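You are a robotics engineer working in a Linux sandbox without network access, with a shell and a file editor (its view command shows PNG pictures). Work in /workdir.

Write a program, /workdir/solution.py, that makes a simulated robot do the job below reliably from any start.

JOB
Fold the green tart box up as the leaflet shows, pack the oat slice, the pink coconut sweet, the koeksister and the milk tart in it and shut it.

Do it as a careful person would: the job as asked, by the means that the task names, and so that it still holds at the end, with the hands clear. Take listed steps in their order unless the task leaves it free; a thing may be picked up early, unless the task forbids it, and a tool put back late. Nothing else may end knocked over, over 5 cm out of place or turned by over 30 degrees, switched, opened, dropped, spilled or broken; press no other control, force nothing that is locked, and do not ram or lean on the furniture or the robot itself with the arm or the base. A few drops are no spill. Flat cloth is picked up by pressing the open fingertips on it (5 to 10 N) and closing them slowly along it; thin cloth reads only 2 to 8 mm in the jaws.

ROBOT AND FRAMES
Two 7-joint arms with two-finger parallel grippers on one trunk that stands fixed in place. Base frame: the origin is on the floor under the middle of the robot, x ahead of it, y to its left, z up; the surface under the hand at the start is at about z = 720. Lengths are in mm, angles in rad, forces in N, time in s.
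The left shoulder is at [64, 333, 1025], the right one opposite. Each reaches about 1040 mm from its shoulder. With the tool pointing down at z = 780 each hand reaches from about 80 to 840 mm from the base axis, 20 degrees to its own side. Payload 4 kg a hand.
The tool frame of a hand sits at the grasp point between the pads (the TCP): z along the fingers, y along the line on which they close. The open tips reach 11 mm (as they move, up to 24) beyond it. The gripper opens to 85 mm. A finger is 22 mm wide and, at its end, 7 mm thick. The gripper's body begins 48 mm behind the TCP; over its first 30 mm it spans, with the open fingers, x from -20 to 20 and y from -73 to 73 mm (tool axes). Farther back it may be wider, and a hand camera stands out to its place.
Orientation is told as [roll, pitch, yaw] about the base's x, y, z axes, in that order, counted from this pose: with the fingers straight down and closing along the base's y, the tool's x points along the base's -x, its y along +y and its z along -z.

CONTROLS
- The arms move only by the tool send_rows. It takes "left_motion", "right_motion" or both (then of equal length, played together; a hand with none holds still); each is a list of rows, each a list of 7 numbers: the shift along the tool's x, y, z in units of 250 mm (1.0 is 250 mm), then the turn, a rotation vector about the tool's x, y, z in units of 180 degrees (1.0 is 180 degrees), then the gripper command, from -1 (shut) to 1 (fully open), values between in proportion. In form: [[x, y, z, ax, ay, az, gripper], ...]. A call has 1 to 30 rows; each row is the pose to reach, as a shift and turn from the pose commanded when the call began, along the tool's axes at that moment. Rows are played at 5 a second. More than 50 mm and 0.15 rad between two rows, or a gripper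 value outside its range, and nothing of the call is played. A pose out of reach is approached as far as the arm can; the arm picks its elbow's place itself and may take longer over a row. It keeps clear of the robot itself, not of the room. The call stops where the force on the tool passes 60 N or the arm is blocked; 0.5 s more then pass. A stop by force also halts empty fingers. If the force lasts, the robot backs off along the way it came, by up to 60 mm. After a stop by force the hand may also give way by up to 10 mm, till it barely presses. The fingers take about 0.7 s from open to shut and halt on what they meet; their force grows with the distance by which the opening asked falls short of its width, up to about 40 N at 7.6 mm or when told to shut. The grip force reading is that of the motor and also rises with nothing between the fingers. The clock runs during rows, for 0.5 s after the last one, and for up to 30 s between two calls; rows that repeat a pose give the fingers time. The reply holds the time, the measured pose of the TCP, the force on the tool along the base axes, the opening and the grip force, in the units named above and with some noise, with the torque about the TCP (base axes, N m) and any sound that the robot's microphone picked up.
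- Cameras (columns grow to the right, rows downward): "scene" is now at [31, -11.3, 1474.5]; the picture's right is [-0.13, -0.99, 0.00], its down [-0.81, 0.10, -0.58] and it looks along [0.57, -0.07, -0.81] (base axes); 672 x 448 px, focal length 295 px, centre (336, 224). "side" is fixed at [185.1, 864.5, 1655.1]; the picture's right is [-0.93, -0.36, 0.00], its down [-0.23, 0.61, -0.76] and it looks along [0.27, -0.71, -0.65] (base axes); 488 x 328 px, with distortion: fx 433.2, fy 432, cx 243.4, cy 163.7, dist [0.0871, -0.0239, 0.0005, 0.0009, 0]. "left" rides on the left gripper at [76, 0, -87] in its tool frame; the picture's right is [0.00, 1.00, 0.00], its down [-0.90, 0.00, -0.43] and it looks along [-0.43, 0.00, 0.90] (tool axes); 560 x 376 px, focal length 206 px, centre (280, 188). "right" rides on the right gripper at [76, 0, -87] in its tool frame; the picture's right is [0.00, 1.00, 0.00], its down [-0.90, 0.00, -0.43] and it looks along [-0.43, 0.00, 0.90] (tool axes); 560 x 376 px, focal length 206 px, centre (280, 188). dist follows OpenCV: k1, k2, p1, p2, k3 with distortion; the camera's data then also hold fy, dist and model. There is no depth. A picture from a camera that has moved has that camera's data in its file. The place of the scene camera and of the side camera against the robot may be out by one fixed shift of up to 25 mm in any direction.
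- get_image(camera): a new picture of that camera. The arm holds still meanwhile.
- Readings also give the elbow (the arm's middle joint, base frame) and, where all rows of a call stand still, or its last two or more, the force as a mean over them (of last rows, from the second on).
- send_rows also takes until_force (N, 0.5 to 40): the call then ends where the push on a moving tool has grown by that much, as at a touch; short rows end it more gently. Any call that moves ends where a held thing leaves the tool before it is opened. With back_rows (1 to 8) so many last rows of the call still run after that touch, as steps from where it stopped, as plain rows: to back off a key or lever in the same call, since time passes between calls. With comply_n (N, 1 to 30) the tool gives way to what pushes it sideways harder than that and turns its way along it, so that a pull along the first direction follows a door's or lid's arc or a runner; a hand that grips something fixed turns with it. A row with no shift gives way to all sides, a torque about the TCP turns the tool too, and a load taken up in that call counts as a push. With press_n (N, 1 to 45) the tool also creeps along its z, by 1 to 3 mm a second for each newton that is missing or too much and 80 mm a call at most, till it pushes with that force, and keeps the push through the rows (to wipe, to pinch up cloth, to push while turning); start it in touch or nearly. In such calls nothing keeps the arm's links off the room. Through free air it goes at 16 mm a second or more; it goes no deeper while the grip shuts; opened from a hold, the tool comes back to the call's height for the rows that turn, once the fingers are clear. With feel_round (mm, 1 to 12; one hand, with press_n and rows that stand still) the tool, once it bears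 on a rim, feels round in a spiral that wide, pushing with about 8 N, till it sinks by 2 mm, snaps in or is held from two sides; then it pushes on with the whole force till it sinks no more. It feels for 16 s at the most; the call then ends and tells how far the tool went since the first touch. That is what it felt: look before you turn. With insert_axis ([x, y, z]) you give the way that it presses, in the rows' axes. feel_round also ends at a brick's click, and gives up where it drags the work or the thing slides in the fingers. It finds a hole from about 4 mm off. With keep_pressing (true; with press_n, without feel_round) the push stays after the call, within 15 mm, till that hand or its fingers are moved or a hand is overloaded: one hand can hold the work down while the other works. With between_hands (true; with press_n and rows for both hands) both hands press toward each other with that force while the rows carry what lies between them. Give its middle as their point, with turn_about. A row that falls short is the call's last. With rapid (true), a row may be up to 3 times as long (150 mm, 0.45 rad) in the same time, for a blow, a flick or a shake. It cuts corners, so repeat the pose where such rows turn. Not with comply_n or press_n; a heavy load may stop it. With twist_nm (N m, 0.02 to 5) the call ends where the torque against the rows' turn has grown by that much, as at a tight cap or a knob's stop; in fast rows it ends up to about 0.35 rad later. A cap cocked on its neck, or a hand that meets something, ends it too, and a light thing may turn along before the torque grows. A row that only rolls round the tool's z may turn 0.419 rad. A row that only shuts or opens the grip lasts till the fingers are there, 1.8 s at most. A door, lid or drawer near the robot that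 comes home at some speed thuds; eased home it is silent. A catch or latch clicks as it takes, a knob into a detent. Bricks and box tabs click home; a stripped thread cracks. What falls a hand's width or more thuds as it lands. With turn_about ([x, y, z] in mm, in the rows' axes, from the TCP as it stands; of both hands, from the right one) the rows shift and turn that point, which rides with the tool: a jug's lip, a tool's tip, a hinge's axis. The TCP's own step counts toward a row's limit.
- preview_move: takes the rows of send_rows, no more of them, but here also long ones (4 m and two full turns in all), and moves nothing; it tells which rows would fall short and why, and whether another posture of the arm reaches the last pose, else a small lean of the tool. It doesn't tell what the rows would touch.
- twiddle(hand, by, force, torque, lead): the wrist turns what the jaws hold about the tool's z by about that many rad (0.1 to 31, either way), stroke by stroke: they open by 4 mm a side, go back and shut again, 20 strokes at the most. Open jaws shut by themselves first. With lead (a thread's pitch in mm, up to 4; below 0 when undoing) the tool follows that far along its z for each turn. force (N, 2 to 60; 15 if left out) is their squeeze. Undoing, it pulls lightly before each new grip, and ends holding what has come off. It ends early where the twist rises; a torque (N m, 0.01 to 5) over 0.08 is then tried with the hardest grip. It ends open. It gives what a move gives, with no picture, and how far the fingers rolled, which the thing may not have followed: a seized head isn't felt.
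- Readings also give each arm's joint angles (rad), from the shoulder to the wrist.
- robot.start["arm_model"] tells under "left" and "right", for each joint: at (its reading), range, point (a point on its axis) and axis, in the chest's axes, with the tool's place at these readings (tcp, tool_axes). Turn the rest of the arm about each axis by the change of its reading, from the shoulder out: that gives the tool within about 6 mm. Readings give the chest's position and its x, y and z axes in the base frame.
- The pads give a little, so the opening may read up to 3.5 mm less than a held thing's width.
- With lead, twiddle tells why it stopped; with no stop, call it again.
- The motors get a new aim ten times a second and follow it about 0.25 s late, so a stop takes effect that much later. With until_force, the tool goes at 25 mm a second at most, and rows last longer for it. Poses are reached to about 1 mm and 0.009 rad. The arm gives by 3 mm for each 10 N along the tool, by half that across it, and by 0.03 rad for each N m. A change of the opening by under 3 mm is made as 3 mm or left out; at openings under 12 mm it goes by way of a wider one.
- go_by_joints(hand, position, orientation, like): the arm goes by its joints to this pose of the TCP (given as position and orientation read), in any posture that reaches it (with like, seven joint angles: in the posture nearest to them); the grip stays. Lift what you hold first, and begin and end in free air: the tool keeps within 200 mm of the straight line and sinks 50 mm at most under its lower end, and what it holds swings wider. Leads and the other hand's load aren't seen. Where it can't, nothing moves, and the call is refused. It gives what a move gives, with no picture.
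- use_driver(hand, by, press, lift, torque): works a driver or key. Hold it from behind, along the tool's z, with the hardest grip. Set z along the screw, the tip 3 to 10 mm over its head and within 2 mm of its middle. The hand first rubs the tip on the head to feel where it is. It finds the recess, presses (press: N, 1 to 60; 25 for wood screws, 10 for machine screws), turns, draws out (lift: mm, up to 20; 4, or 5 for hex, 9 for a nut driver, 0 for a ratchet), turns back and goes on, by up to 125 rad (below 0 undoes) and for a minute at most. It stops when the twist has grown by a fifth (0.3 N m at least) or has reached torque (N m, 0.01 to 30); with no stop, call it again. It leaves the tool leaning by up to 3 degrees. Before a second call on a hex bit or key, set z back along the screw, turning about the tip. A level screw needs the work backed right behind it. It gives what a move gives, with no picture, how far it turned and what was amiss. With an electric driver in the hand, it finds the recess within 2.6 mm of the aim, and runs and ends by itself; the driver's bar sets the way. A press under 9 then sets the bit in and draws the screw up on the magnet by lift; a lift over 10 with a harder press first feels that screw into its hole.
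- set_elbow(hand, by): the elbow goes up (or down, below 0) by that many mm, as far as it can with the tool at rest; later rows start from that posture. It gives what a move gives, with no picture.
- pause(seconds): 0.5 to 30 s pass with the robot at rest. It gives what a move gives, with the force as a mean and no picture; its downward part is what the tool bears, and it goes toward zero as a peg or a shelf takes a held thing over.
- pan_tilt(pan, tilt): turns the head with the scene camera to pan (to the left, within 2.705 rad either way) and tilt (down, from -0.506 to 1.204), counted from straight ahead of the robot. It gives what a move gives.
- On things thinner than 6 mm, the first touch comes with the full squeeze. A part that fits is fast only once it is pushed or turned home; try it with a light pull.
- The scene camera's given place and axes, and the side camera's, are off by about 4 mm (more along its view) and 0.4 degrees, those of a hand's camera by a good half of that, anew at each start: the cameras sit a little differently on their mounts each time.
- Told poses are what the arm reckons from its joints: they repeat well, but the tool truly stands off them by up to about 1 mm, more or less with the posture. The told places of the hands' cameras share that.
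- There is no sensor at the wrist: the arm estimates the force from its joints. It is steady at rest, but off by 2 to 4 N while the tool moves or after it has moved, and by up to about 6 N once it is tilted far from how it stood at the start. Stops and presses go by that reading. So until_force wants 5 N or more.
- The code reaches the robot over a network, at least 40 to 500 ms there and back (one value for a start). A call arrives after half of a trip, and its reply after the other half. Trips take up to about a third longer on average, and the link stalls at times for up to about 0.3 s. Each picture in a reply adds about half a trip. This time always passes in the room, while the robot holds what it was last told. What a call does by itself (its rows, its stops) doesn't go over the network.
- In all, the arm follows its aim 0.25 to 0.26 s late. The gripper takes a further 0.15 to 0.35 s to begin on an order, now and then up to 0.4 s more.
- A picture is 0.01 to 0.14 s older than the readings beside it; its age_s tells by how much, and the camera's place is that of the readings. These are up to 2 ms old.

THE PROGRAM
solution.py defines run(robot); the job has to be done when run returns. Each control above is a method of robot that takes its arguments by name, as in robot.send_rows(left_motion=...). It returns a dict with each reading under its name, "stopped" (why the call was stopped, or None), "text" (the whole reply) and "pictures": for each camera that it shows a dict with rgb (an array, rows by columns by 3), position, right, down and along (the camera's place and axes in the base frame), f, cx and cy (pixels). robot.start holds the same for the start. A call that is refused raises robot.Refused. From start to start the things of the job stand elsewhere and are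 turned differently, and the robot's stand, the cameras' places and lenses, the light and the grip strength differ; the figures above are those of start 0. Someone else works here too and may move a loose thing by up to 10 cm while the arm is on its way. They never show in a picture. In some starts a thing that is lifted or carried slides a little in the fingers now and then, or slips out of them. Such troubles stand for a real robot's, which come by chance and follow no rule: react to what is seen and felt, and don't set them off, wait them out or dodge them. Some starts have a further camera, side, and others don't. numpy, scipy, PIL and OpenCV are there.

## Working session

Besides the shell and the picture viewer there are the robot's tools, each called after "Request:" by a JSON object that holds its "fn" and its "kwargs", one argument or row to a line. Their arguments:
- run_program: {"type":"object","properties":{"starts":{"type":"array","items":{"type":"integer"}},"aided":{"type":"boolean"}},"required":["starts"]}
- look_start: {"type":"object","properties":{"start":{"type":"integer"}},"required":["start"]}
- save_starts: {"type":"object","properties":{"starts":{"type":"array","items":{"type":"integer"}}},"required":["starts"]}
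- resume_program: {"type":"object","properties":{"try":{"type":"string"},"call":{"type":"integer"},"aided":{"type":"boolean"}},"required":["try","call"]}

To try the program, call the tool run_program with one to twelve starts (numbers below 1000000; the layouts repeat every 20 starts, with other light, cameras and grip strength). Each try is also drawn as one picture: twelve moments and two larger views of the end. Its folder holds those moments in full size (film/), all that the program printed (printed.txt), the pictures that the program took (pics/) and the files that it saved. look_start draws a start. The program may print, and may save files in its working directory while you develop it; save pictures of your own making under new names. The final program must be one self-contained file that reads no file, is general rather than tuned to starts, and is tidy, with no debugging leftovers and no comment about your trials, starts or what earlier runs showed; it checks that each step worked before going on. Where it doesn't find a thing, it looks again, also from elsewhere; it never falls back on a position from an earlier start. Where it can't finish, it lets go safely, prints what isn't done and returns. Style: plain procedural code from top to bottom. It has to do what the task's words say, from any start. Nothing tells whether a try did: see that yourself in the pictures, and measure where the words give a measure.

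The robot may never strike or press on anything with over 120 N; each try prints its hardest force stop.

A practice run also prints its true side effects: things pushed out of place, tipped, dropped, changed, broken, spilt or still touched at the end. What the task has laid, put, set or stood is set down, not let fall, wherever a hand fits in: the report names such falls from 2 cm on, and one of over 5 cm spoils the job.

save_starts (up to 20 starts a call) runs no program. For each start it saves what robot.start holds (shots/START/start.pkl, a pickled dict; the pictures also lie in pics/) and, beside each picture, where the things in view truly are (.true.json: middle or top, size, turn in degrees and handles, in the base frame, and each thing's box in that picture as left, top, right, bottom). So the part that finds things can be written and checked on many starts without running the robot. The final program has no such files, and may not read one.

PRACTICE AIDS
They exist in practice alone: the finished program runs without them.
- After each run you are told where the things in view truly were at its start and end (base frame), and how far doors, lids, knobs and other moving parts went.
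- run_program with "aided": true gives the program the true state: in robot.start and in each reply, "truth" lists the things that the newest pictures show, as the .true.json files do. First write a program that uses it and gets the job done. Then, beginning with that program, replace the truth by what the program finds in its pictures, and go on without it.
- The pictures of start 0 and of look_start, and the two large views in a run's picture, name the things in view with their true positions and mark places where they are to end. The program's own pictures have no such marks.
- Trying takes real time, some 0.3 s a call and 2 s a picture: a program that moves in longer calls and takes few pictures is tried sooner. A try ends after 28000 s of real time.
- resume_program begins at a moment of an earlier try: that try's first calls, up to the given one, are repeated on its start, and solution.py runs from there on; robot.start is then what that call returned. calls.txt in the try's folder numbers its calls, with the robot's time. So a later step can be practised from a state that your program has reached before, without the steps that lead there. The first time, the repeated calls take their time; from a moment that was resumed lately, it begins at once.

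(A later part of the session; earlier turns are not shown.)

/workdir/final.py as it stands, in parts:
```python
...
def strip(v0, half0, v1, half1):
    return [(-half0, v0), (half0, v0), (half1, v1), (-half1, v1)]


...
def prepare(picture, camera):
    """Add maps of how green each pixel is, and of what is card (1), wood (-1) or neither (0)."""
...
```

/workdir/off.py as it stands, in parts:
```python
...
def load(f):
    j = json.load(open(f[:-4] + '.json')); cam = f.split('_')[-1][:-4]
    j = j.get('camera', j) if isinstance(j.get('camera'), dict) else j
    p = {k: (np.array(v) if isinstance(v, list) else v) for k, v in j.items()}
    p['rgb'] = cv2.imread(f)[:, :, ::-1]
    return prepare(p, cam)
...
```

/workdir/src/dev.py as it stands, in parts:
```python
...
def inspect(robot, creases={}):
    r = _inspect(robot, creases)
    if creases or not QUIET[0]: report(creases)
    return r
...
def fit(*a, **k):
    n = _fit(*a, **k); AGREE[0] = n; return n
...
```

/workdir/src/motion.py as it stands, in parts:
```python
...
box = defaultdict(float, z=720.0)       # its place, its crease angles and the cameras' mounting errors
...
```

Request:
{"fn": "run_program", "kwargs": {
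  "starts": [210,211,212,213,214,215,216,217,218,219],
  "aided": true
}}

```text
start 210: the program ran to its end; ended at 982 s after 409 calls; force stops 0; side effects: none; picture: runs/096_start210/film.png
truly, at the start (base frame, mm): green tart box middle [600.0, -29.0, 721.0], turned 0.0 degrees; oat slice middle [562.0, -340.0, 739.0], turned -101.0 degrees; green tart box inside top [600.0, -27.0, 723.0], turned 0.0 degrees; pink coconut sweet middle [496.0, -334.0, 740.0], turned -89.0 degrees; koeksister middle [626.0, -347.0, 740.0], turned -92.0 degrees; milk tart middle [695.0, -354.0, 740.0], turned -96.0 degrees; cake board middle [598.0, -344.0, 725.0], turned -96.0 degrees; green tart box left back ear middle [483.0, 93.0, 721.0], turned to 0.0 degrees (shut 90.0, open 0.0); green tart box left side middle [483.0, -29.0, 721.0], turned to 0.0 degrees (shut 90.0, open 0.0); green tart box left lid wing middle [493.0, 214.0, 721.0], turned to 0.0 degrees (shut 90.0, open 0.0); green tart box left front ear middle [483.0, -151.0, 721.0], turned to -0.0 degrees (shut 90.0, open 0.0); green tart box inner wall middle [600.0, -208.0, 721.0], turned to 0.0 degrees (shut 90.0, open 0.0); green tart box back wall middle [600.0, 93.0, 721.0], turned to -0.0 degrees (shut 90.0, open 0.0); green tart box wall top middle [600.0, -180.0, 721.0], turned to -0.0 degrees (shut 90.0, open 0.0); green tart box front wall middle [600.0, -151.0, 721.0], turned to -0.0 degrees (shut 90.0, open 0.0); green tart box lid middle [600.0, 210.0, 721.0], turned to 0.0 degrees (shut 90.0, open 0.0)
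truly, at the end (base frame, mm): green tart box middle [599.0, -34.0, 721.0], turned 0.0 degrees; oat slice middle [627.0, 15.0, 732.0], turned -89.0 degrees; green tart box inside top [599.0, -32.0, 723.0], turned 0.0 degrees; pink coconut sweet middle [566.0, 21.0, 733.0], turned -90.0 degrees; koeksister middle [563.0, -61.0, 733.0], turned -90.0 degrees; milk tart middle [622.0, -71.0, 733.0], turned -96.0 degrees; green tart box wall top middle [600.0, -127.0, 773.0], turned to 88.8 degrees (shut 90.0, open 0.0); green tart box front wall middle [600.0, -131.0, 747.0], turned to 89.4 degrees (shut 90.0, open 0.0); green tart box lid flap middle [600.0, -119.0, 752.0], turned to 87.4 degrees (shut 90.0, open 0.0); green tart box inner wall middle [600.0, -123.0, 748.0], turned to 90.4 degrees (shut 90.0, open 0.0); green tart box left front ear middle [538.0, -127.0, 746.0], turned to 89.6 degrees (shut 90.0, open 0.0); green tart box right front ear middle [662.0, -127.0, 747.0], turned to 89.6 degrees (shut 90.0, open 0.0); cake board middle [598.0, -344.0, 725.0], turned -96.0 degrees; green tart box lid middle [599.0, -27.0, 773.0], turned to 92.2 degrees (shut 90.0, open 0.0); green tart box left lid wing middle [513.0, -30.0, 753.0], turned to 92.3 degrees (shut 90.0, open 0.0); green tart box right lid wing middle [686.0, -30.0, 753.0], turned to 92.3 degrees (shut 90.0, open 0.0)
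truly, parts that move: green tart box left back ear turns from 90 (shut) to 0 (open) degrees: 0 at the start, -9.6 to 150.4 on the way, 89.5 at the end; green tart box left side turns from 90 (shut) to 0 (open) degrees: 0 at the start, 0 to 139.2 on the way, 91.2 at the end; green tart box left lid wing turns from 90 (shut) to 0 (open) degrees: 0 at the start, -0.1 to 155.4 on the way, 92.3 at the end; green tart box left front ear turns from 90 (shut) to 0 (open) degrees: -0 at the start, -9.7 to 150.7 on the way, 89.6 at the end; green tart box inner wall turns from 90 (shut) to 0 (open) degrees: 0 at the start, 0 to 128.7 on the way, 90.4 at the end; green tart box back wall turns from 90 (shut) to 0 (open) degrees: -0 at the start, -0.3 to 90.5 on the way, 87.5 at the end; green tart box wall top turns from 90 (shut) to 0 (open) degrees: -0 at the start, -0.2 to 93.6 on the way, 88.8 at the end; green tart box front wall turns from 90 (shut) to 0 (open) degrees: -0 at the start, -0 to 90.6 on the way, 89.4 at the end
#218 SUM shifted {'y': np.float64(-22.404771250467803)} | r 1,-100,22 F0,-0,1 w9.6 lf=1 B600,-29,0
The box is folded, packed and shut.

start 211: the program ran to its end; ended at 962 s after 410 calls; force stops 0; side effects: none; picture: runs/096_start211/film.png
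truly, at the start (base frame, mm): green tart box middle [600.0, -29.0, 721.0], turned 0.0 degrees; oat slice middle [556.0, -364.0, 739.0], turned -94.0 degrees; green tart box inside top [600.0, -27.0, 723.0], turned 0.0 degrees; pink coconut sweet middle [490.0, -365.0, 740.0], turned -82.0 degrees; koeksister middle [620.0, -362.0, 740.0], turned -85.0 degrees; milk tart middle [690.0, -361.0, 740.0], turned -89.0 degrees; green tart box left side middle [483.0, -29.0, 721.0], turned to 0.0 degrees (shut 90.0, open 0.0); green tart box left back ear middle [483.0, 93.0, 721.0], turned to 0.0 degrees (shut 90.0, open 0.0); green tart box back wall middle [600.0, 94.0, 721.0], turned to -0.0 degrees (shut 90.0, open 0.0); green tart box left front ear middle [483.0, -151.0, 721.0], turned to -0.0 degrees (shut 90.0, open 0.0); green tart box left lid wing middle [493.0, 214.0, 721.0], turned to 0.0 degrees (shut 90.0, open 0.0); green tart box front wall middle [600.0, -151.0, 721.0], turned to -0.0 degrees (shut 90.0, open 0.0); green tart box lid middle [600.0, 211.0, 721.0], turned to 0.0 degrees (shut 90.0, open 0.0); green tart box wall top middle [600.0, -180.0, 721.0], turned to -0.0 degrees (shut 90.0, open 0.0); green tart box right side middle [717.0, -29.0, 721.0], turned to 0.0 degrees (shut 90.0, open 0.0); green tart box inner wall middle [600.0, -208.0, 721.0], turned to 0.0 degrees (shut 90.0, open 0.0)
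truly, at the end (base frame, mm): green tart box middle [600.0, -33.0, 721.0], turned 1.0 degrees; oat slice middle [627.0, 17.0, 732.0], turned -89.0 degrees; green tart box inside top [600.0, -31.0, 723.0], turned 1.0 degrees; pink coconut sweet middle [566.0, 22.0, 733.0], turned -89.0 degrees; milk tart middle [622.0, -71.0, 733.0], turned -89.0 degrees; green tart box wall top middle [601.0, -126.0, 773.0], turned to 89.6 degrees (shut 90.0, open 0.0); green tart box front wall middle [601.0, -130.0, 747.0], turned to 89.4 degrees (shut 90.0, open 0.0); green tart box lid flap middle [601.0, -118.0, 753.0], turned to 87.5 degrees (shut 90.0, open 0.0); green tart box inner wall middle [601.0, -122.0, 747.0], turned to 89.6 degrees (shut 90.0, open 0.0); green tart box right front ear middle [663.0, -126.0, 747.0], turned to 89.6 degrees (shut 90.0, open 0.0); green tart box left front ear middle [539.0, -127.0, 746.0], turned to 89.6 degrees (shut 90.0, open 0.0); cake board middle [592.0, -363.0, 725.0], turned -89.0 degrees; green tart box lid middle [600.0, -26.0, 773.0], turned to 92.1 degrees (shut 90.0, open 0.0); green tart box right lid wing middle [686.0, -28.0, 753.0], turned to 92.0 degrees (shut 90.0, open 0.0); green tart box left lid wing middle [513.0, -30.0, 753.0], turned to 91.7 degrees (shut 90.0, open 0.0); green tart box left side middle [509.0, -34.0, 747.0], turned to 91.0 degrees (shut 90.0, open 0.0)
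truly, parts that move: green tart box left side turns from 90 (shut) to 0 (open) degrees: 0 at the start, 0 to 137.3 on the way, 91 at the end; green tart box left back ear turns from 90 (shut) to 0 (open) degrees: 0 at the start, -5.6 to 150.2 on the way, 89.5 at the end; green tart box back wall turns from 90 (shut) to 0 (open) degrees: -0 at the start, -0.2 to 90.5 on the way, 87.5 at the end; green tart box left front ear turns from 90 (shut) to 0 (open) degrees: -0 at the start, -5.6 to 150.4 on the way, 89.6 at the end; green tart box left lid wing turns from 90 (shut) to 0 (open) degrees: 0 at the start, 0 to 154.6 on the way, 91.7 at the end; green tart box front wall turns from 90 (shut) to 0 (open) degrees: -0 at the start, -0 to 90.7 on the way, 89.4 at the end; green tart box lid turns from 90 (shut) to 0 (open) degrees: 0 at the start, 0 to 92.1 on the way, 92.1 at the end; green tart box wall top turns from 90 (shut) to 0 (open) degrees: -0 at the start, -0.5 to 94.9 on the way, 89.6 at the end
#218 SUM shifted {'y': np.float64(-23.48690109336543)} | r -1,-99,23 F-3,0,2 w9.5 lf=0 B600,-29,0
The box is folded, packed and shut.

start 212: the program ran to its end; ended at 916 s after 411 calls; force stops 0; side effects: none; picture: runs/096_start212/film.png
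truly, at the start (base frame, mm): green tart box middle [600.0, -29.0, 721.0], turned 0.0 degrees; oat slice middle [566.0, -357.0, 739.0], turned -94.0 degrees; green tart box inside top [600.0, -27.0, 723.0], turned 0.0 degrees; pink coconut sweet middle [500.0, -359.0, 740.0], turned -82.0 degrees; koeksister middle [630.0, -356.0, 740.0], turned -85.0 degrees; milk tart middle [700.0, -354.0, 740.0], turned -89.0 degrees; cake board middle [602.0, -356.0, 725.0], turned -89.0 degrees; green tart box left side middle [483.0, -29.0, 721.0], turned to 0.0 degrees (shut 90.0, open 0.0); green tart box left back ear middle [483.0, 93.0, 721.0], turned to 0.0 degrees (shut 90.0, open 0.0); green tart box left front ear middle [483.0, -151.0, 721.0], turned to -0.0 degrees (shut 90.0, open 0.0); green tart box inner wall middle [600.0, -208.0, 721.0], turned to 0.0 degrees (shut 90.0, open 0.0); green tart box left lid wing middle [493.0, 214.0, 721.0], turned to 0.0 degrees (shut 90.0, open 0.0); green tart box back wall middle [600.0, 94.0, 721.0], turned to -0.0 degrees (shut 90.0, open 0.0); green tart box wall top middle [600.0, -180.0, 721.0], turned to -0.0 degrees (shut 90.0, open 0.0); green tart box front wall middle [600.0, -151.0, 721.0], turned to -0.0 degrees (shut 90.0, open 0.0); green tart box lid middle [600.0, 211.0, 721.0], turned to 0.0 degrees (shut 90.0, open 0.0)
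truly, at the end (base frame, mm): green tart box middle [601.0, -31.0, 721.0], turned 1.0 degrees; oat slice middle [628.0, 19.0, 732.0], turned -88.0 degrees; green tart box inside top [601.0, -29.0, 723.0], turned 1.0 degrees; pink coconut sweet middle [567.0, 25.0, 733.0], turned -89.0 degrees; koeksister middle [565.0, -60.0, 733.0], turned -89.0 degrees; milk tart middle [624.0, -67.0, 733.0], turned -88.0 degrees; green tart box wall top middle [603.0, -124.0, 773.0], turned to 90.0 degrees (shut 90.0, open 0.0); green tart box front wall middle [603.0, -128.0, 747.0], turned to 89.4 degrees (shut 90.0, open 0.0); green tart box lid flap middle [603.0, -116.0, 752.0], turned to 87.3 degrees (shut 90.0, open 0.0); green tart box inner wall middle [603.0, -121.0, 747.0], turned to 89.2 degrees (shut 90.0, open 0.0); green tart box left front ear middle [541.0, -125.0, 747.0], turned to 89.6 degrees (shut 90.0, open 0.0); green tart box right front ear middle [665.0, -123.0, 747.0], turned to 89.6 degrees (shut 90.0, open 0.0); cake board middle [602.0, -356.0, 725.0], turned -89.0 degrees; green tart box lid middle [601.0, -24.0, 773.0], turned to 92.3 degrees (shut 90.0, open 0.0); green tart box left lid wing middle [515.0, -29.0, 753.0], turned to 91.2 degrees (shut 90.0, open 0.0); green tart box right lid wing middle [688.0, -26.0, 753.0], turned to 91.7 degrees (shut 90.0, open 0.0)
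truly, parts that move: green tart box left side turns from 90 (shut) to 0 (open) degrees: 0 at the start, 0 to 139.4 on the way, 90.9 at the end; green tart box left back ear turns from 90 (shut) to 0 (open) degrees: 0 at the start, -10 to 149.6 on the way, 89.5 at the end; green tart box left front ear turns from 90 (shut) to 0 (open) degrees: -0 at the start, -10.1 to 150.2 on the way, 89.6 at the end; green tart box inner wall turns from 90 (shut) to 0 (open) degrees: 0 at the start, 0 to 133.6 on the way, 89.2 at the end; green tart box left lid wing turns from 90 (shut) to 0 (open) degrees: 0 at the start, 0 to 153.7 on the way, 91.2 at the end; green tart box back wall turns from 90 (shut) to 0 (open) degrees: -0 at the start, -0.2 to 90.5 on the way, 87.5 at the end; green tart box wall top turns from 90 (shut) to 0 (open) degrees: -0 at the start, -0.3 to 94.7 on the way, 90 at the end; green tart box front wall turns from 90 (shut) to 0 (open) degrees: -0 at the start, -0 to 90.7 on the way, 89.4 at the end
The box is folded, packed and shut.

start 213: the program ran to its end; ended at 930 s after 409 calls; force stops 0; side effects: none; picture: runs/096_start213/film.png
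truly, at the start (base frame, mm): green tart box middle [600.0, -29.0, 721.0], turned 0.0 degrees; oat slice middle [550.0, -367.0, 739.0], turned -96.0 degrees; green tart box inside top [600.0, -27.0, 723.0], turned 0.0 degrees; pink coconut sweet middle [484.0, -366.0, 740.0], turned -84.0 degrees; koeksister middle [614.0, -367.0, 740.0], turned -87.0 degrees; milk tart middle [684.0, -368.0, 740.0], turned -91.0 degrees; cake board middle [586.0, -367.0, 725.0], turned -91.0 degrees; green tart box left back ear middle [483.0, 93.0, 721.0], turned to 0.0 degrees (shut 90.0, open 0.0); green tart box left side middle [483.0, -29.0, 721.0], turned to 0.0 degrees (shut 90.0, open 0.0); green tart box inner wall middle [600.0, -208.0, 721.0], turned to 0.0 degrees (shut 90.0, open 0.0); green tart box left lid wing middle [493.0, 214.0, 721.0], turned to 0.0 degrees (shut 90.0, open 0.0); green tart box left front ear middle [483.0, -151.0, 721.0], turned to -0.0 degrees (shut 90.0, open 0.0); green tart box wall top middle [600.0, -180.0, 721.0], turned to -0.0 degrees (shut 90.0, open 0.0); green tart box back wall middle [600.0, 93.0, 721.0], turned to -0.0 degrees (shut 90.0, open 0.0); green tart box front wall middle [600.0, -151.0, 721.0], turned to -0.0 degrees (shut 90.0, open 0.0); green tart box lid middle [600.0, 210.0, 721.0], turned to 0.0 degrees (shut 90.0, open 0.0)
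truly, at the end (base frame, mm): green tart box middle [601.0, -30.0, 721.0], turned 0.0 degrees; oat slice middle [628.0, 19.0, 732.0], turned -90.0 degrees; green tart box inside top [601.0, -29.0, 723.0], turned 0.0 degrees; pink coconut sweet middle [567.0, 24.0, 733.0], turned -89.0 degrees; koeksister middle [564.0, -60.0, 733.0], turned -90.0 degrees; milk tart middle [623.0, -68.0, 733.0], turned -91.0 degrees; green tart box wall top middle [602.0, -124.0, 773.0], turned to 87.9 degrees (shut 90.0, open 0.0); green tart box front wall middle [602.0, -127.0, 747.0], turned to 89.4 degrees (shut 90.0, open 0.0); green tart box lid flap middle [602.0, -115.0, 752.0], turned to 87.4 degrees (shut 90.0, open 0.0); green tart box inner wall middle [602.0, -120.0, 748.0], turned to 91.3 degrees (shut 90.0, open 0.0); green tart box left front ear middle [539.0, -124.0, 747.0], turned to 89.6 degrees (shut 90.0, open 0.0); green tart box right front ear middle [664.0, -123.0, 747.0], turned to 89.6 degrees (shut 90.0, open 0.0); cake board middle [586.0, -367.0, 725.0], turned -91.0 degrees; green tart box lid middle [601.0, -23.0, 773.0], turned to 92.2 degrees (shut 90.0, open 0.0); green tart box left lid wing middle [515.0, -27.0, 753.0], turned to 92.0 degrees (shut 90.0, open 0.0); green tart box right lid wing middle [687.0, -26.0, 753.0], turned to 92.2 degrees (shut 90.0, open 0.0)
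truly, parts that move: green tart box left back ear turns from 90 (shut) to 0 (open) degrees: 0 at the start, -10.4 to 150.3 on the way, 89.5 at the end; green tart box left side turns from 90 (shut) to 0 (open) degrees: 0 at the start, 0 to 139.6 on the way, 89.9 at the end; green tart box inner wall turns from 90 (shut) to 0 (open) degrees: 0 at the start, 0 to 129.8 on the way, 91.3 at the end; green tart box left lid wing turns from 90 (shut) to 0 (open) degrees: 0 at the start, -0.1 to 155.1 on the way, 92 at the end; green tart box left front ear turns from 90 (shut) to 0 (open) degrees: -0 at the start, -10.4 to 150.3 on the way, 89.6 at the end; green tart box wall top turns from 90 (shut) to 0 (open) degrees: -0 at the start, -0.5 to 92.9 on the way, 87.9 at the end; green tart box back wall turns from 90 (shut) to 0 (open) degrees: -0 at the start, -0.1 to 90.5 on the way, 87.5 at the end; green tart box front wall turns from 90 (shut) to 0 (open) degrees: -0 at the start, -0 to 90.6 on the way, 89.4 at the end
#381 SUM shifted {'y': np.float64(-19.674438825714592)} l=14 lf=66 llw=92 rlw=92 B601,-28,0
The box is folded, packed and shut.

start 214: the program ran to its end; ended at 922 s after 408 calls; force stops 0; side effects: none; picture: runs/096_start214/film.png
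truly, at the start (base frame, mm): green tart box middle [600.0, -29.0, 721.0], turned 0.0 degrees; oat slice middle [563.0, -352.0, 739.0], turned -101.0 degrees; green tart box inside top [600.0, -27.0, 723.0], turned 0.0 degrees; pink coconut sweet middle [497.0, -345.0, 740.0], turned -89.0 degrees; koeksister middle [627.0, -359.0, 740.0], turned -92.0 degrees; milk tart middle [696.0, -367.0, 740.0], turned -96.0 degrees; green tart box left side middle [483.0, -29.0, 721.0], turned to 0.0 degrees (shut 90.0, open 0.0); green tart box left back ear middle [483.0, 93.0, 721.0], turned to 0.0 degrees (shut 90.0, open 0.0); green tart box left front ear middle [483.0, -151.0, 721.0], turned to -0.0 degrees (shut 90.0, open 0.0); green tart box back wall middle [600.0, 93.0, 721.0], turned to -0.0 degrees (shut 90.0, open 0.0); green tart box left lid wing middle [493.0, 214.0, 721.0], turned to 0.0 degrees (shut 90.0, open 0.0); green tart box front wall middle [600.0, -151.0, 721.0], turned to -0.0 degrees (shut 90.0, open 0.0); green tart box wall top middle [600.0, -180.0, 721.0], turned to -0.0 degrees (shut 90.0, open 0.0); green tart box lid middle [600.0, 210.0, 721.0], turned to 0.0 degrees (shut 90.0, open 0.0); green tart box inner wall middle [600.0, -208.0, 721.0], turned to 0.0 degrees (shut 90.0, open 0.0); green tart box right side middle [717.0, -29.0, 721.0], turned to 0.0 degrees (shut 90.0, open 0.0)
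truly, at the end (base frame, mm): green tart box middle [599.0, -33.0, 721.0], turned 1.0 degrees; oat slice middle [626.0, 16.0, 732.0], turned -89.0 degrees; green tart box inside top [599.0, -31.0, 723.0], turned 1.0 degrees; pink coconut sweet middle [565.0, 20.0, 733.0], turned -89.0 degrees; milk tart middle [621.0, -72.0, 733.0], turned -97.0 degrees; green tart box wall top middle [600.0, -127.0, 773.0], turned to 85.8 degrees (shut 90.0, open 0.0); green tart box front wall middle [600.0, -130.0, 747.0], turned to 89.5 degrees (shut 90.0, open 0.0); green tart box lid flap middle [599.0, -119.0, 752.0], turned to 89.2 degrees (shut 90.0, open 0.0); green tart box inner wall middle [599.0, -123.0, 748.0], turned to 93.4 degrees (shut 90.0, open 0.0); green tart box right front ear middle [662.0, -126.0, 747.0], turned to 89.6 degrees (shut 90.0, open 0.0); green tart box left front ear middle [538.0, -127.0, 747.0], turned to 89.6 degrees (shut 90.0, open 0.0); cake board middle [599.0, -356.0, 725.0], turned -96.0 degrees; green tart box lid middle [599.0, -27.0, 773.0], turned to 90.8 degrees (shut 90.0, open 0.0); green tart box left lid wing middle [512.0, -32.0, 753.0], turned to 91.9 degrees (shut 90.0, open 0.0); green tart box right lid wing middle [685.0, -30.0, 753.0], turned to 91.9 degrees (shut 90.0, open 0.0); green tart box left side middle [507.0, -34.0, 747.0], turned to 90.5 degrees (shut 90.0, open 0.0)
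truly, parts that move: green tart box left side turns from 90 (shut) to 0 (open) degrees: 0 at the start, 0 to 139.7 on the way, 90.5 at the end; green tart box left back ear turns from 90 (shut) to 0 (open) degrees: 0 at the start, -10.6 to 150.5 on the way, 89.6 at the end; green tart box left front ear turns from 90 (shut) to 0 (open) degrees: -0 at the start, -10.7 to 150.6 on the way, 89.6 at the end; green tart box back wall turns from 90 (shut) to 0 (open) degrees: -0 at the start, -0.2 to 90.5 on the way, 88.9 at the end; green tart box left lid wing turns from 90 (shut) to 0 (open) degrees: 0 at the start, 0 to 154.9 on the way, 91.9 at the end; green tart box front wall turns from 90 (shut) to 0 (open) degrees: -0 at the start, -0 to 90.7 on the way, 89.5 at the end; green tart box wall top turns from 90 (shut) to 0 (open) degrees: -0 at the start, -0.2 to 91.1 on the way, 85.8 at the end; green tart box lid turns from 90 (shut) to 0 (open) degrees: 0 at the start, 0 to 90.8 on the way, 90.8 at the end
The box is folded, packed and shut.

start 215: the program ran to its end; ended at 1126 s after 410 calls; force stops 0; side effects: none; picture: runs/096_start215/film.png
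truly, at the start (base frame, mm): green tart box middle [600.0, -29.0, 721.0], turned 0.0 degrees; oat slice middle [562.0, -351.0, 739.0], turned -89.0 degrees; green tart box inside top [600.0, -27.0, 723.0], turned 0.0 degrees; pink coconut sweet middle [496.0, -358.0, 740.0], turned -77.0 degrees; koeksister middle [625.0, -344.0, 740.0], turned -80.0 degrees; milk tart middle [695.0, -337.0, 740.0], turned -84.0 degrees; green tart box left back ear middle [483.0, 93.0, 721.0], turned to 0.0 degrees (shut 90.0, open 0.0); green tart box left side middle [483.0, -29.0, 721.0], turned to 0.0 degrees (shut 90.0, open 0.0); green tart box back wall middle [600.0, 94.0, 721.0], turned to -0.0 degrees (shut 90.0, open 0.0); cake board middle [598.0, -347.0, 725.0], turned -84.0 degrees; green tart box left lid wing middle [493.0, 214.0, 721.0], turned to 0.0 degrees (shut 90.0, open 0.0); green tart box left front ear middle [483.0, -151.0, 721.0], turned to -0.0 degrees (shut 90.0, open 0.0); green tart box lid middle [600.0, 211.0, 721.0], turned to 0.0 degrees (shut 90.0, open 0.0); green tart box front wall middle [600.0, -151.0, 721.0], turned to -0.0 degrees (shut 90.0, open 0.0); green tart box right back ear middle [717.0, 93.0, 721.0], turned to 0.0 degrees (shut 90.0, open 0.0); green tart box right side middle [717.0, -29.0, 721.0], turned to 0.0 degrees (shut 90.0, open 0.0)
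truly, at the end (base frame, mm): green tart box middle [599.0, -32.0, 721.0], turned 0.0 degrees; oat slice middle [628.0, 20.0, 732.0], turned -90.0 degrees; green tart box inside top [599.0, -31.0, 723.0], turned 0.0 degrees; pink coconut sweet middle [567.0, 25.0, 733.0], turned -90.0 degrees; koeksister middle [562.0, -59.0, 733.0], turned -91.0 degrees; milk tart middle [622.0, -68.0, 733.0], turned -84.0 degrees; green tart box wall top middle [599.0, -126.0, 773.0], turned to 85.2 degrees (shut 90.0, open 0.0); green tart box front wall middle [599.0, -129.0, 747.0], turned to 89.5 degrees (shut 90.0, open 0.0); green tart box lid flap middle [599.0, -119.0, 753.0], turned to 90.5 degrees (shut 90.0, open 0.0); green tart box inner wall middle [599.0, -122.0, 748.0], turned to 93.9 degrees (shut 90.0, open 0.0); green tart box right front ear middle [662.0, -126.0, 747.0], turned to 89.6 degrees (shut 90.0, open 0.0); green tart box left front ear middle [536.0, -125.0, 747.0], turned to 89.6 degrees (shut 90.0, open 0.0); cake board middle [598.0, -347.0, 725.0], turned -84.0 degrees; green tart box lid middle [599.0, -27.0, 773.0], turned to 89.5 degrees (shut 90.0, open 0.0); green tart box right lid wing middle [686.0, -31.0, 753.0], turned to 91.5 degrees (shut 90.0, open 0.0); green tart box left lid wing middle [513.0, -30.0, 753.0], turned to 91.4 degrees (shut 90.0, open 0.0)
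truly, parts that move: green tart box left back ear turns from 90 (shut) to 0 (open) degrees: 0 at the start, -8.6 to 150.7 on the way, 89.6 at the end; green tart box left side turns from 90 (shut) to 0 (open) degrees: 0 at the start, 0 to 138.7 on the way, 89.1 at the end; green tart box back wall turns from 90 (shut) to 0 (open) degrees: -0 at the start, -0.2 to 90.5 on the way, 89.9 at the end; green tart box left lid wing turns from 90 (shut) to 0 (open) degrees: 0 at the start, -0.2 to 153.7 on the way, 91.4 at the end; green tart box left front ear turns from 90 (shut) to 0 (open) degrees: -0 at the start, -8.6 to 150 on the way, 89.6 at the end; green tart box lid turns from 90 (shut) to 0 (open) degrees: 0 at the start, 0 to 89.5 on the way, 89.5 at the end; green tart box front wall turns from 90 (shut) to 0 (open) degrees: -0 at the start, -0 to 90.7 on the way, 89.5 at the end; green tart box right back ear turns from 90 (shut) to 0 (open) degrees: 0 at the start, -2.6 to 150 on the way, 89.6 at the end
The box is folded, packed and shut.

start 216: the program ran to its end; ended at 972 s after 409 calls; force stops 0; side effects: none; picture: runs/096_start216/film.png
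truly, at the start (base frame, mm): green tart box middle [602.0, -29.0, 721.0], turned 0.0 degrees; oat slice middle [554.0, -345.0, 739.0], turned -95.0 degrees; green tart box inside top [602.0, -27.0, 723.0], turned 0.0 degrees; pink coconut sweet middle [488.0, -345.0, 740.0], turned -83.0 degrees; koeksister middle [618.0, -345.0, 740.0], turned -86.0 degrees; milk tart middle [688.0, -346.0, 740.0], turned -90.0 degrees; green tart box left back ear middle [484.0, 93.0, 721.0], turned to 0.0 degrees (shut 90.0, open 0.0); green tart box left side middle [484.0, -29.0, 721.0], turned to 0.0 degrees (shut 90.0, open 0.0); green tart box back wall middle [601.0, 94.0, 721.0], turned to -0.0 degrees (shut 90.0, open 0.0); green tart box left lid wing middle [494.0, 214.0, 721.0], turned to 0.0 degrees (shut 90.0, open 0.0); green tart box left front ear middle [485.0, -152.0, 721.0], turned to -0.0 degrees (shut 90.0, open 0.0); green tart box lid middle [601.0, 211.0, 721.0], turned to 0.0 degrees (shut 90.0, open 0.0); green tart box front wall middle [602.0, -151.0, 721.0], turned to -0.0 degrees (shut 90.0, open 0.0); green tart box wall top middle [602.0, -180.0, 721.0], turned to -0.0 degrees (shut 90.0, open 0.0); cake board middle [590.0, -345.0, 725.0], turned -90.0 degrees; green tart box right back ear middle [718.0, 93.0, 721.0], turned to 0.0 degrees (shut 90.0, open 0.0)
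truly, at the end (base frame, mm): green tart box middle [600.0, -34.0, 721.0], turned 0.0 degrees; oat slice middle [629.0, 18.0, 732.0], turned -90.0 degrees; green tart box inside top [600.0, -32.0, 723.0], turned 0.0 degrees; pink coconut sweet middle [568.0, 22.0, 733.0], turned -89.0 degrees; koeksister middle [565.0, -59.0, 733.0], turned -90.0 degrees; milk tart middle [623.0, -70.0, 733.0], turned -90.0 degrees; green tart box wall top middle [601.0, -127.0, 773.0], turned to 85.2 degrees (shut 90.0, open 0.0); green tart box front wall middle [601.0, -130.0, 747.0], turned to 89.5 degrees (shut 90.0, open 0.0); green tart box lid flap middle [601.0, -120.0, 753.0], turned to 89.5 degrees (shut 90.0, open 0.0); green tart box inner wall middle [601.0, -123.0, 748.0], turned to 94.0 degrees (shut 90.0, open 0.0); green tart box right front ear middle [664.0, -126.0, 747.0], turned to 89.6 degrees (shut 90.0, open 0.0); green tart box left front ear middle [539.0, -127.0, 747.0], turned to 89.6 degrees (shut 90.0, open 0.0); cake board middle [590.0, -345.0, 725.0], turned -90.0 degrees; green tart box lid middle [600.0, -28.0, 773.0], turned to 90.5 degrees (shut 90.0, open 0.0); green tart box right lid wing middle [687.0, -31.0, 753.0], turned to 92.2 degrees (shut 90.0, open 0.0); green tart box left lid wing middle [514.0, -32.0, 753.0], turned to 91.8 degrees (shut 90.0, open 0.0)
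truly, parts that move: green tart box left back ear turns from 90 (shut) to 0 (open) degrees: 0 at the start, -8.8 to 150 on the way, 89.6 at the end; green tart box left side turns from 90 (shut) to 0 (open) degrees: 0 at the start, 0 to 138.9 on the way, 90 at the end; green tart box back wall turns from 90 (shut) to 0 (open) degrees: -0 at the start, -0.1 to 90.5 on the way, 89.2 at the end; green tart box left lid wing turns from 90 (shut) to 0 (open) degrees: 0 at the start, -0.2 to 154.6 on the way, 91.8 at the end; green tart box left front ear turns from 90 (shut) to 0 (open) degrees: -0 at the start, -8.9 to 150.4 on the way, 89.6 at the end; green tart box lid turns from 90 (shut) to 0 (open) degrees: 0 at the start, -0.2 to 90.5 on the way, 90.5 at the end; green tart box front wall turns from 90 (shut) to 0 (open) degrees: -0 at the start, -0 to 90.6 on the way, 89.5 at the end; green tart box wall top turns from 90 (shut) to 0 (open) degrees: -0 at the start, -0.6 to 90.5 on the way, 85.2 at the end
The box is folded, packed and shut.

start 217: the program ran to its end; ended at 1000 s after 410 calls; force stops 0; side effects: none; picture: runs/096_start217/film.png
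truly, at the start (base frame, mm): green tart box middle [600.0, -29.0, 721.0], turned 0.0 degrees; oat slice middle [551.0, -356.0, 739.0], turned -100.0 degrees; green tart box inside top [600.0, -27.0, 723.0], turned 0.0 degrees; pink coconut sweet middle [485.0, -350.0, 740.0], turned -88.0 degrees; koeksister middle [615.0, -362.0, 740.0], turned -91.0 degrees; milk tart middle [684.0, -368.0, 740.0], turned -95.0 degrees; green tart box left back ear middle [483.0, 93.0, 721.0], turned to 0.0 degrees (shut 90.0, open 0.0); green tart box left side middle [483.0, -29.0, 721.0], turned to 0.0 degrees (shut 90.0, open 0.0); green tart box back wall middle [600.0, 93.0, 721.0], turned to -0.0 degrees (shut 90.0, open 0.0); green tart box left lid wing middle [493.0, 214.0, 721.0], turned to 0.0 degrees (shut 90.0, open 0.0); green tart box left front ear middle [483.0, -151.0, 721.0], turned to -0.0 degrees (shut 90.0, open 0.0); cake board middle [587.0, -359.0, 725.0], turned -95.0 degrees; green tart box lid middle [600.0, 210.0, 721.0], turned to 0.0 degrees (shut 90.0, open 0.0); green tart box front wall middle [600.0, -151.0, 721.0], turned to -0.0 degrees (shut 90.0, open 0.0); green tart box wall top middle [600.0, -180.0, 721.0], turned to -0.0 degrees (shut 90.0, open 0.0); green tart box right back ear middle [717.0, 93.0, 721.0], turned to 0.0 degrees (shut 90.0, open 0.0)
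truly, at the end (base frame, mm): green tart box middle [598.0, -33.0, 721.0], turned 0.0 degrees; oat slice middle [627.0, 17.0, 732.0], turned -89.0 degrees; green tart box inside top [598.0, -31.0, 723.0], turned 0.0 degrees; pink coconut sweet middle [567.0, 21.0, 733.0], turned -89.0 degrees; milk tart middle [623.0, -72.0, 733.0], turned -95.0 degrees; green tart box wall top middle [599.0, -126.0, 773.0], turned to 89.6 degrees (shut 90.0, open 0.0); green tart box front wall middle [599.0, -130.0, 747.0], turned to 89.4 degrees (shut 90.0, open 0.0); green tart box lid flap middle [599.0, -118.0, 752.0], turned to 87.4 degrees (shut 90.0, open 0.0); green tart box inner wall middle [599.0, -123.0, 747.0], turned to 89.6 degrees (shut 90.0, open 0.0); green tart box right front ear middle [661.0, -126.0, 747.0], turned to 89.6 degrees (shut 90.0, open 0.0); green tart box left front ear middle [537.0, -127.0, 747.0], turned to 89.6 degrees (shut 90.0, open 0.0); cake board middle [587.0, -359.0, 725.0], turned -95.0 degrees; green tart box lid middle [598.0, -26.0, 773.0], turned to 92.2 degrees (shut 90.0, open 0.0); green tart box right lid wing middle [685.0, -29.0, 753.0], turned to 92.2 degrees (shut 90.0, open 0.0); green tart box left lid wing middle [512.0, -30.0, 753.0], turned to 92.0 degrees (shut 90.0, open 0.0); green tart box right side middle [690.0, -32.0, 747.0], turned to 89.7 degrees (shut 90.0, open 0.0)
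truly, parts that move: green tart box left back ear turns from 90 (shut) to 0 (open) degrees: 0 at the start, -11 to 150.4 on the way, 89.5 at the end; green tart box left side turns from 90 (shut) to 0 (open) degrees: 0 at the start, 0 to 139.9 on the way, 91 at the end; green tart box back wall turns from 90 (shut) to 0 (open) degrees: -0 at the start, -0.2 to 90.5 on the way, 87.5 at the end; green tart box left lid wing turns from 90 (shut) to 0 (open) degrees: 0 at the start, 0 to 155 on the way, 92 at the end; green tart box left front ear turns from 90 (shut) to 0 (open) degrees: -0 at the start, -11 to 150.3 on the way, 89.6 at the end; green tart box lid turns from 90 (shut) to 0 (open) degrees: 0 at the start, 0 to 92.2 on the way, 92.2 at the end; green tart box front wall turns from 90 (shut) to 0 (open) degrees: -0 at the start, -0 to 90.7 on the way, 89.4 at the end; green tart box wall top turns from 90 (shut) to 0 (open) degrees: -0 at the start, -0 to 95 on the way, 89.6 at the end
#328 SUM shifted {'y': np.float64(-20.24809351251032)}  B599,-29,0
#355 SUM shifted {'y': np.float64(-20.13296551744016)}  B599,-29,0
#382 SUM shifted {'y': np.float64(-20.19102052375673)} l=13 lf=66 llw=92 rlw=92 B599,-29,0
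The box is folded, packed and shut.

start 218: the program ran to its end; ended at 1032 s after 429 calls; force stops 0; side effects: none; picture: runs/096_start218/film.png
truly, at the start (base frame, mm): green tart box middle [600.0, -29.0, 721.0], turned 0.0 degrees; oat slice middle [554.0, -343.0, 739.0], turned -103.0 degrees; green tart box inside top [600.0, -27.0, 723.0], turned 0.0 degrees; pink coconut sweet middle [489.0, -334.0, 740.0], turned -91.0 degrees; koeksister middle [617.0, -352.0, 740.0], turned -94.0 degrees; milk tart middle [687.0, -362.0, 740.0], turned -98.0 degrees; green tart box left side middle [483.0, -29.0, 721.0], turned to 0.0 degrees (shut 90.0, open 0.0); green tart box left back ear middle [483.0, 93.0, 721.0], turned to 0.0 degrees (shut 90.0, open 0.0); cake board middle [590.0, -348.0, 725.0], turned -98.0 degrees; green tart box left front ear middle [483.0, -151.0, 721.0], turned to -0.0 degrees (shut 90.0, open 0.0); green tart box back wall middle [600.0, 93.0, 721.0], turned to -0.0 degrees (shut 90.0, open 0.0); green tart box left lid wing middle [493.0, 214.0, 721.0], turned to 0.0 degrees (shut 90.0, open 0.0); green tart box front wall middle [600.0, -151.0, 721.0], turned to -0.0 degrees (shut 90.0, open 0.0); green tart box wall top middle [600.0, -180.0, 721.0], turned to -0.0 degrees (shut 90.0, open 0.0); green tart box inner wall middle [600.0, -208.0, 721.0], turned to 0.0 degrees (shut 90.0, open 0.0); green tart box lid middle [600.0, 210.0, 721.0], turned to 0.0 degrees (shut 90.0, open 0.0)
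truly, at the end (base frame, mm): green tart box middle [601.0, -33.0, 721.0], turned -1.0 degrees; oat slice middle [630.0, 18.0, 732.0], turned -91.0 degrees; green tart box inside top [601.0, -31.0, 723.0], turned -1.0 degrees; pink coconut sweet middle [570.0, 24.0, 733.0], turned -91.0 degrees; koeksister middle [564.0, -60.0, 733.0], turned -91.0 degrees; milk tart middle [623.0, -70.0, 733.0], turned -100.0 degrees; green tart box wall top middle [600.0, -126.0, 773.0], turned to 85.8 degrees (shut 90.0, open 0.0); green tart box front wall middle [599.0, -130.0, 747.0], turned to 89.4 degrees (shut 90.0, open 0.0); green tart box lid flap middle [600.0, -119.0, 752.0], turned to 90.0 degrees (shut 90.0, open 0.0); green tart box inner wall middle [600.0, -122.0, 748.0], turned to 93.4 degrees (shut 90.0, open 0.0); green tart box right front ear middle [662.0, -127.0, 747.0], turned to 89.6 degrees (shut 90.0, open 0.0); green tart box left front ear middle [537.0, -125.0, 747.0], turned to 89.6 degrees (shut 90.0, open 0.0); cake board middle [590.0, -348.0, 725.0], turned -98.0 degrees; green tart box lid middle [601.0, -28.0, 773.0], turned to 90.1 degrees (shut 90.0, open 0.0); green tart box right lid wing middle [687.0, -32.0, 753.0], turned to 91.8 degrees (shut 90.0, open 0.0); green tart box left lid wing middle [514.0, -30.0, 753.0], turned to 90.6 degrees (shut 90.0, open 0.0)
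truly, parts that move: green tart box left side turns from 90 (shut) to 0 (open) degrees: 0 at the start, 0 to 139 on the way, 89.1 at the end; green tart box left back ear turns from 90 (shut) to 0 (open) degrees: 0 at the start, -9.2 to 150 on the way, 89.6 at the end; green tart box left front ear turns from 90 (shut) to 0 (open) degrees: -0 at the start, -9.2 to 150.2 on the way, 89.6 at the end; green tart box back wall turns from 90 (shut) to 0 (open) degrees: -0 at the start, -0.2 to 90.5 on the way, 89.8 at the end; green tart box left lid wing turns from 90 (shut) to 0 (open) degrees: 0 at the start, -0.2 to 152.6 on the way, 90.6 at the end; green tart box front wall turns from 90 (shut) to 0 (open) degrees: -0 at the start, -0 to 90.6 on the way, 89.4 at the end; green tart box wall top turns from 90 (shut) to 0 (open) degrees: -0 at the start, -0.5 to 90.3 on the way, 85.8 at the end; green tart box inner wall turns from 90 (shut) to 0 (open) degrees: 0 at the start, 0 to 133.5 on the way, 93.4 at the end
#401 SUM shifted {'y': np.float64(-20.087834686934187)} l=14 lf=66 llw=91 rlw=92 B600,-29,0
The box is folded, packed and shut.

start 219: the program ran to its end; ended at 954 s after 410 calls; force stops 0; side effects: none; picture: runs/096_start219/film.png
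truly, at the start (base frame, mm): green tart box middle [600.0, -29.0, 721.0], turned 0.0 degrees; oat slice middle [562.0, -346.0, 739.0], turned -100.0 degrees; green tart box inside top [600.0, -27.0, 723.0], turned 0.0 degrees; pink coconut sweet middle [496.0, -341.0, 740.0], turned -88.0 degrees; koeksister middle [625.0, -352.0, 740.0], turned -91.0 degrees; milk tart middle [695.0, -358.0, 740.0], turned -95.0 degrees; cake board middle [597.0, -350.0, 725.0], turned -95.0 degrees; green tart box inner wall middle [600.0, -208.0, 721.0], turned to 0.0 degrees (shut 90.0, open 0.0); green tart box wall top middle [600.0, -180.0, 721.0], turned to -0.0 degrees (shut 90.0, open 0.0); green tart box left back ear middle [483.0, 93.0, 721.0], turned to 0.0 degrees (shut 90.0, open 0.0); green tart box left side middle [483.0, -29.0, 721.0], turned to 0.0 degrees (shut 90.0, open 0.0); green tart box left front ear middle [483.0, -151.0, 721.0], turned to -0.0 degrees (shut 90.0, open 0.0); green tart box front wall middle [600.0, -151.0, 721.0], turned to -0.0 degrees (shut 90.0, open 0.0); green tart box left lid wing middle [493.0, 214.0, 721.0], turned to 0.0 degrees (shut 90.0, open 0.0); green tart box back wall middle [600.0, 93.0, 721.0], turned to -0.0 degrees (shut 90.0, open 0.0); green tart box right front ear middle [717.0, -151.0, 721.0], turned to -0.0 degrees (shut 90.0, open 0.0)
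truly, at the end (base frame, mm): green tart box middle [600.0, -33.0, 721.0], turned 0.0 degrees; oat slice middle [627.0, 16.0, 732.0], turned -90.0 degrees; green tart box inside top [600.0, -31.0, 723.0], turned 0.0 degrees; pink coconut sweet middle [565.0, 21.0, 733.0], turned -90.0 degrees; koeksister middle [562.0, -62.0, 733.0], turned -90.0 degrees; milk tart middle [621.0, -73.0, 733.0], turned -96.0 degrees; green tart box wall top middle [600.0, -127.0, 773.0], turned to 89.5 degrees (shut 90.0, open 0.0); green tart box front wall middle [600.0, -130.0, 747.0], turned to 89.4 degrees (shut 90.0, open 0.0); green tart box lid flap middle [600.0, -118.0, 752.0], turned to 87.3 degrees (shut 90.0, open 0.0); green tart box inner wall middle [600.0, -123.0, 747.0], turned to 89.7 degrees (shut 90.0, open 0.0); green tart box left front ear middle [538.0, -126.0, 747.0], turned to 89.6 degrees (shut 90.0, open 0.0); green tart box right front ear middle [662.0, -127.0, 747.0], turned to 89.6 degrees (shut 90.0, open 0.0); cake board middle [598.0, -350.0, 725.0], turned -95.0 degrees; green tart box lid middle [600.0, -26.0, 773.0], turned to 92.3 degrees (shut 90.0, open 0.0); green tart box left lid wing middle [514.0, -29.0, 753.0], turned to 92.0 degrees (shut 90.0, open 0.0); green tart box right lid wing middle [686.0, -30.0, 753.0], turned to 91.4 degrees (shut 90.0, open 0.0)
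truly, parts that move: green tart box inner wall turns from 90 (shut) to 0 (open) degrees: 0 at the start, 0 to 129.8 on the way, 89.7 at the end; green tart box wall top turns from 90 (shut) to 0 (open) degrees: -0 at the start, -0 to 95 on the way, 89.5 at the end; green tart box left back ear turns from 90 (shut) to 0 (open) degrees: 0 at the start, -9.7 to 150.6 on the way, 89.5 at the end; green tart box left side turns from 90 (shut) to 0 (open) degrees: 0 at the start, 0 to 139.2 on the way, 90.4 at the end; green tart box left front ear turns from 90 (shut) to 0 (open) degrees: -0 at the start, -9.7 to 150.2 on the way, 89.6 at the end; green tart box front wall turns from 90 (shut) to 0 (open) degrees: -0 at the start, -0 to 90.7 on the way, 89.4 at the end; green tart box left lid wing turns from 90 (shut) to 0 (open) degrees: 0 at the start, 0 to 155 on the way, 92 at the end; green tart box back wall turns from 90 (shut) to 0 (open) degrees: -0 at the start, -0.2 to 90.5 on the way, 87.5 at the end
The box is folded, packed and shut.
```

```bash
cd /workdir; for r in runs/096_*; do python3 - $r <<'PY'
import sys,re
L=open(sys.argv[1]+'/log.txt').read().split('\n')
i=[i for i,l in enumerate(L) if ' behind ' in l][0]
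out=[sys.argv[1][-3:], L[i-1].split('seen')[1].strip(),'||']
for l in L[i:]:
    m=re.match(r'#\d+ (backed|tucked|entered) ',l)
    if m:
        g=lambda k:(re.search(' '+k+r'=(-?\d+)',l) or [0,'?'])[1]
        out.append(f"{m[1][:3]} {g('bw')}/{g('l')}/{g('lf')}")
    elif ' seen ' in l: out.append('['+l.split(') ',1)[1].replace('(nan)','')+']')
print(' '.join(out))
PY
done; grep -h -A1 "SUM shifted" runs/096_*/log.txt | grep seen
```

```text
210 n318 599.5,-28.6,0.1 (600,-30,0) bw 40(nan) l 15(13) || bac 90/67/67 tuc 90/68/110 [l 70(68) lf 99(111)] ent 90/77/111 [bw 88 l 89(92) lf 92(87)]
211 n310 599.0,-29.4,0.8 (600,-29,0) bw 42(nan) l 12(13) || bac 90/69/66 tuc 89/70/108 [l 73(70) lf 102(108)] ent 87/82/110 [bw 87 l 90(92) lf 91(88)]
212 n362 600.2,-27.7,1.1 (601,-28,1) bw 42(nan) l 12(14) || bac 90/69/66 tuc 88/70/108 [l 72(71) lf 101(108)] ent 90/79/111 [bw 85 l 91(92) lf 90(87)]
213 n353 599.7,-27.4,0.3 (601,-28,0) bw 40(nan) l 15(14) || bac 90/67/66 tuc 90/66/110 [l 70(66) lf 105(110)] ent 90/76/109 [bw 86 l 90(92) lf 90(87)]
214 n309 599.4,-29.7,0.5 (599,-30,0) bw 41(nan) l 13(13) || bac 90/68/66 tuc 90/68/109 [l 71(68) lf 101(109)] ent 90/78/112 [bw 87 l 89(91) lf 93(89)]
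215 n329 600.1,-27.5,-0.2 (599,-28,0) bw 38(nan) l 19(14) || bac 90/69/66 tuc 89/70/109 [l 72(70) lf 96(109)] ent 90/79/111 [bw 89 l 89(90) lf 94(90)]
216 n381 601.1,-28.8,0.2 (601,-30,0) bw 40(nan) l 14(14) || bac 90/66/66 tuc 90/63/109 [l 67(63) lf 91(109)] ent 90/75/108 [bw 89 l 88(90) lf 94(90)]
217 n313 599.7,-28.0,0.5 (599,-29,0) bw 39(nan) l 17(13) || bac 90/68/66 tuc 90/67/111 [l 70(67) lf 101(111)] ent 89/79/108 [bw 86 l 92(92) lf 88(87)]
218 n366 600.3,-27.9,-0.3 (600,-29,0) bw 40(nan) l 15(14) || bac 90/68/66 tuc 90/67/110 [l 69(67) lf 93(110)] ent 90/79/112 [bw 89 l 87(90) lf 94(90)]
219 n311 599.4,-28.7,-0.0 (600,-29,0) bw 41(nan) l 15(14) || bac 90/68/66 tuc 90/68/110 [l 71(68) lf 96(111)] ent 90/78/111 [bw 86 l 92(92) lf 88(87)]
#218 seen n270 598.6,-25.5,-0.2 (600,-29,0) bw 38(nan) l 9(nan)
#218 seen n242 600.2,-29.5,0.8 (600,-29,0) bw 35(nan) l 11(nan)
#381 seen n353 599.7,-27.4,0.3 (601,-28,0) bw 40(nan) l 15(14)
#328 seen n328 599.7,-28.1,0.5 (599,-29,0) bw 39(nan) l 16(13)
#355 seen n305 599.7,-28.2,0.5 (599,-29,0) bw 39(nan) l 17(13)
#382 seen n313 599.7,-28.0,0.5 (599,-29,0) bw 39(nan) l 17(13)
#401 seen n366 600.3,-27.9,-0.3 (600,-29,0) bw 40(nan) l 15(14)
```

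```bash
cd /workdir; cat > twice.py <<'PY'
import sys, glob, pickle, re, numpy as np
for f in 'motion vision stages'.split(): exec(open(f'src/{f}.py').read())
def st(*a): pass
err = []
for r in sys.argv[1:]:
    lines = [l for l in open(r + '/log.txt') if ' seen ' in l and ' bw ' in l and ' lf ' not in l and 'lw' not in l]
    for l in lines:
        n = int(l.split()[0][1:])
        raw = [pickle.load(open(f'{r}/p{n-2+k:03d}_{c}.pkl', 'rb')) for k, c in enumerate(('scene', 'left', 'right'))]
        pics = dict(zip(('scene', 'left', 'right'), (prepare(p, c) for p, c in zip(raw, ('scene', 'left', 'right')))))
        look = lambda robot, c: pics[c]
        box.clear(); box.update(raw[0]['box'])
        ty = float(re.search(r'\(\d+,(-\d+),', l)[1]); tx = float(re.search(r'\((\d+),', l)[1])
        cr = {'back': range(0, 70, 8), 'lid': range(0, 31, 6)}
        inspect(None, cr); a = (box['x'] - tx, box['y'] - ty, box['back'], box['lid'])
        fit(list(pics.values()), dict(x=4, y=4, yaw=1.5) | dict.fromkeys(cr, 10)); b = (box['x'] - tx, box['y'] - ty, box['back'], box['lid'])
        err.append(a + b)
        if abs(a[1]) > 2 or abs(b[1]) > 2 or abs(a[2] - b[2]) > 2.5: print(r[-3:], n, np.round(a, 1), np.round(b, 1))
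e = np.array(err); print(len(e), e[:, [0, 1, 4, 5]].mean(0).round(2), e[:, [0, 1, 4, 5]].std(0).round(2))
PY
python3 twice.py runs/096_*; grep -h -E " (entered|caught) " runs/096_start21[036]/log.txt | cut -c1-130
```

```text
210 218 [-1.4  3.5 37.8  9. ] [-1.4  3.6 37.6  9.3]
210 251 [-1.3  4.2 33.1 11.1] [-1.3  3.9 32.9 11.2]
212 219 [ 0.3  2.2 34.7 11.5] [ 0.3  2.2 34.6 11.5]
212 252 [ 0.2  2.6 30.6 11.7] [ 0.2  2.6 30.9 11.3]
214 218 [-0.3  2.5 37.8  8.5] [-0.3  2.5 37.8  8.5]
214 251 [-0.4  2.9 35.7  9.4] [-0.4  3.1 35.8  9.4]
217 219 [ 0.1  2.5 35.5 10.6] [ 0.1  2.5 35.5 10.7]
218 251 [-0.9  2.1 28.8 10.4] [-0.9  2.1 29.  10.2]
219 219 [-0.5  2.  35.9 10.4] [-0.5  2.7 36.3 10.1]
219 252 [-0.9  2.8 30.  15. ] [-0.9  2.8 29.9 15.1]
90 [-0.22  0.88 -0.21  0.9 ] [0.69 0.89 0.7  0.89]
#397 entered | l 1,74,50 F-2,4,6 w50.4 | r 0,-90,57 F1,-1,1 bw=90 l=77 lf=111 B600,-31,0
#398 caught | l 1,73,49 F-1,2,5 w50.4 | r 0,-65,105 F1,-1,1 bw=90 l=79 lf=96 rlw=92 B600,-32,0
#396 entered | l -1,74,50 F-2,5,9 w51.1 | r 0,-90,57 F1,-1,-0 bw=90 l=76 lf=109 B601,-27,0
#397 caught | l 0,73,48 F-1,3,6 w50.8 | r 0,-65,106 F1,2,-0 bw=90 l=78 lf=96 llw=92 B601,-29,0
#397 entered | l 1,74,51 F-2,2,9 w50.4 | r -0,-91,57 F1,-3,2 bw=90 l=75 lf=108 B601,-31,0
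#398 caught | l 1,74,50 F-1,1,7 w50.4 | r 1,-66,105 F1,-4,1 bw=90 l=76 lf=96 rlw=92 B601,-31,0
```

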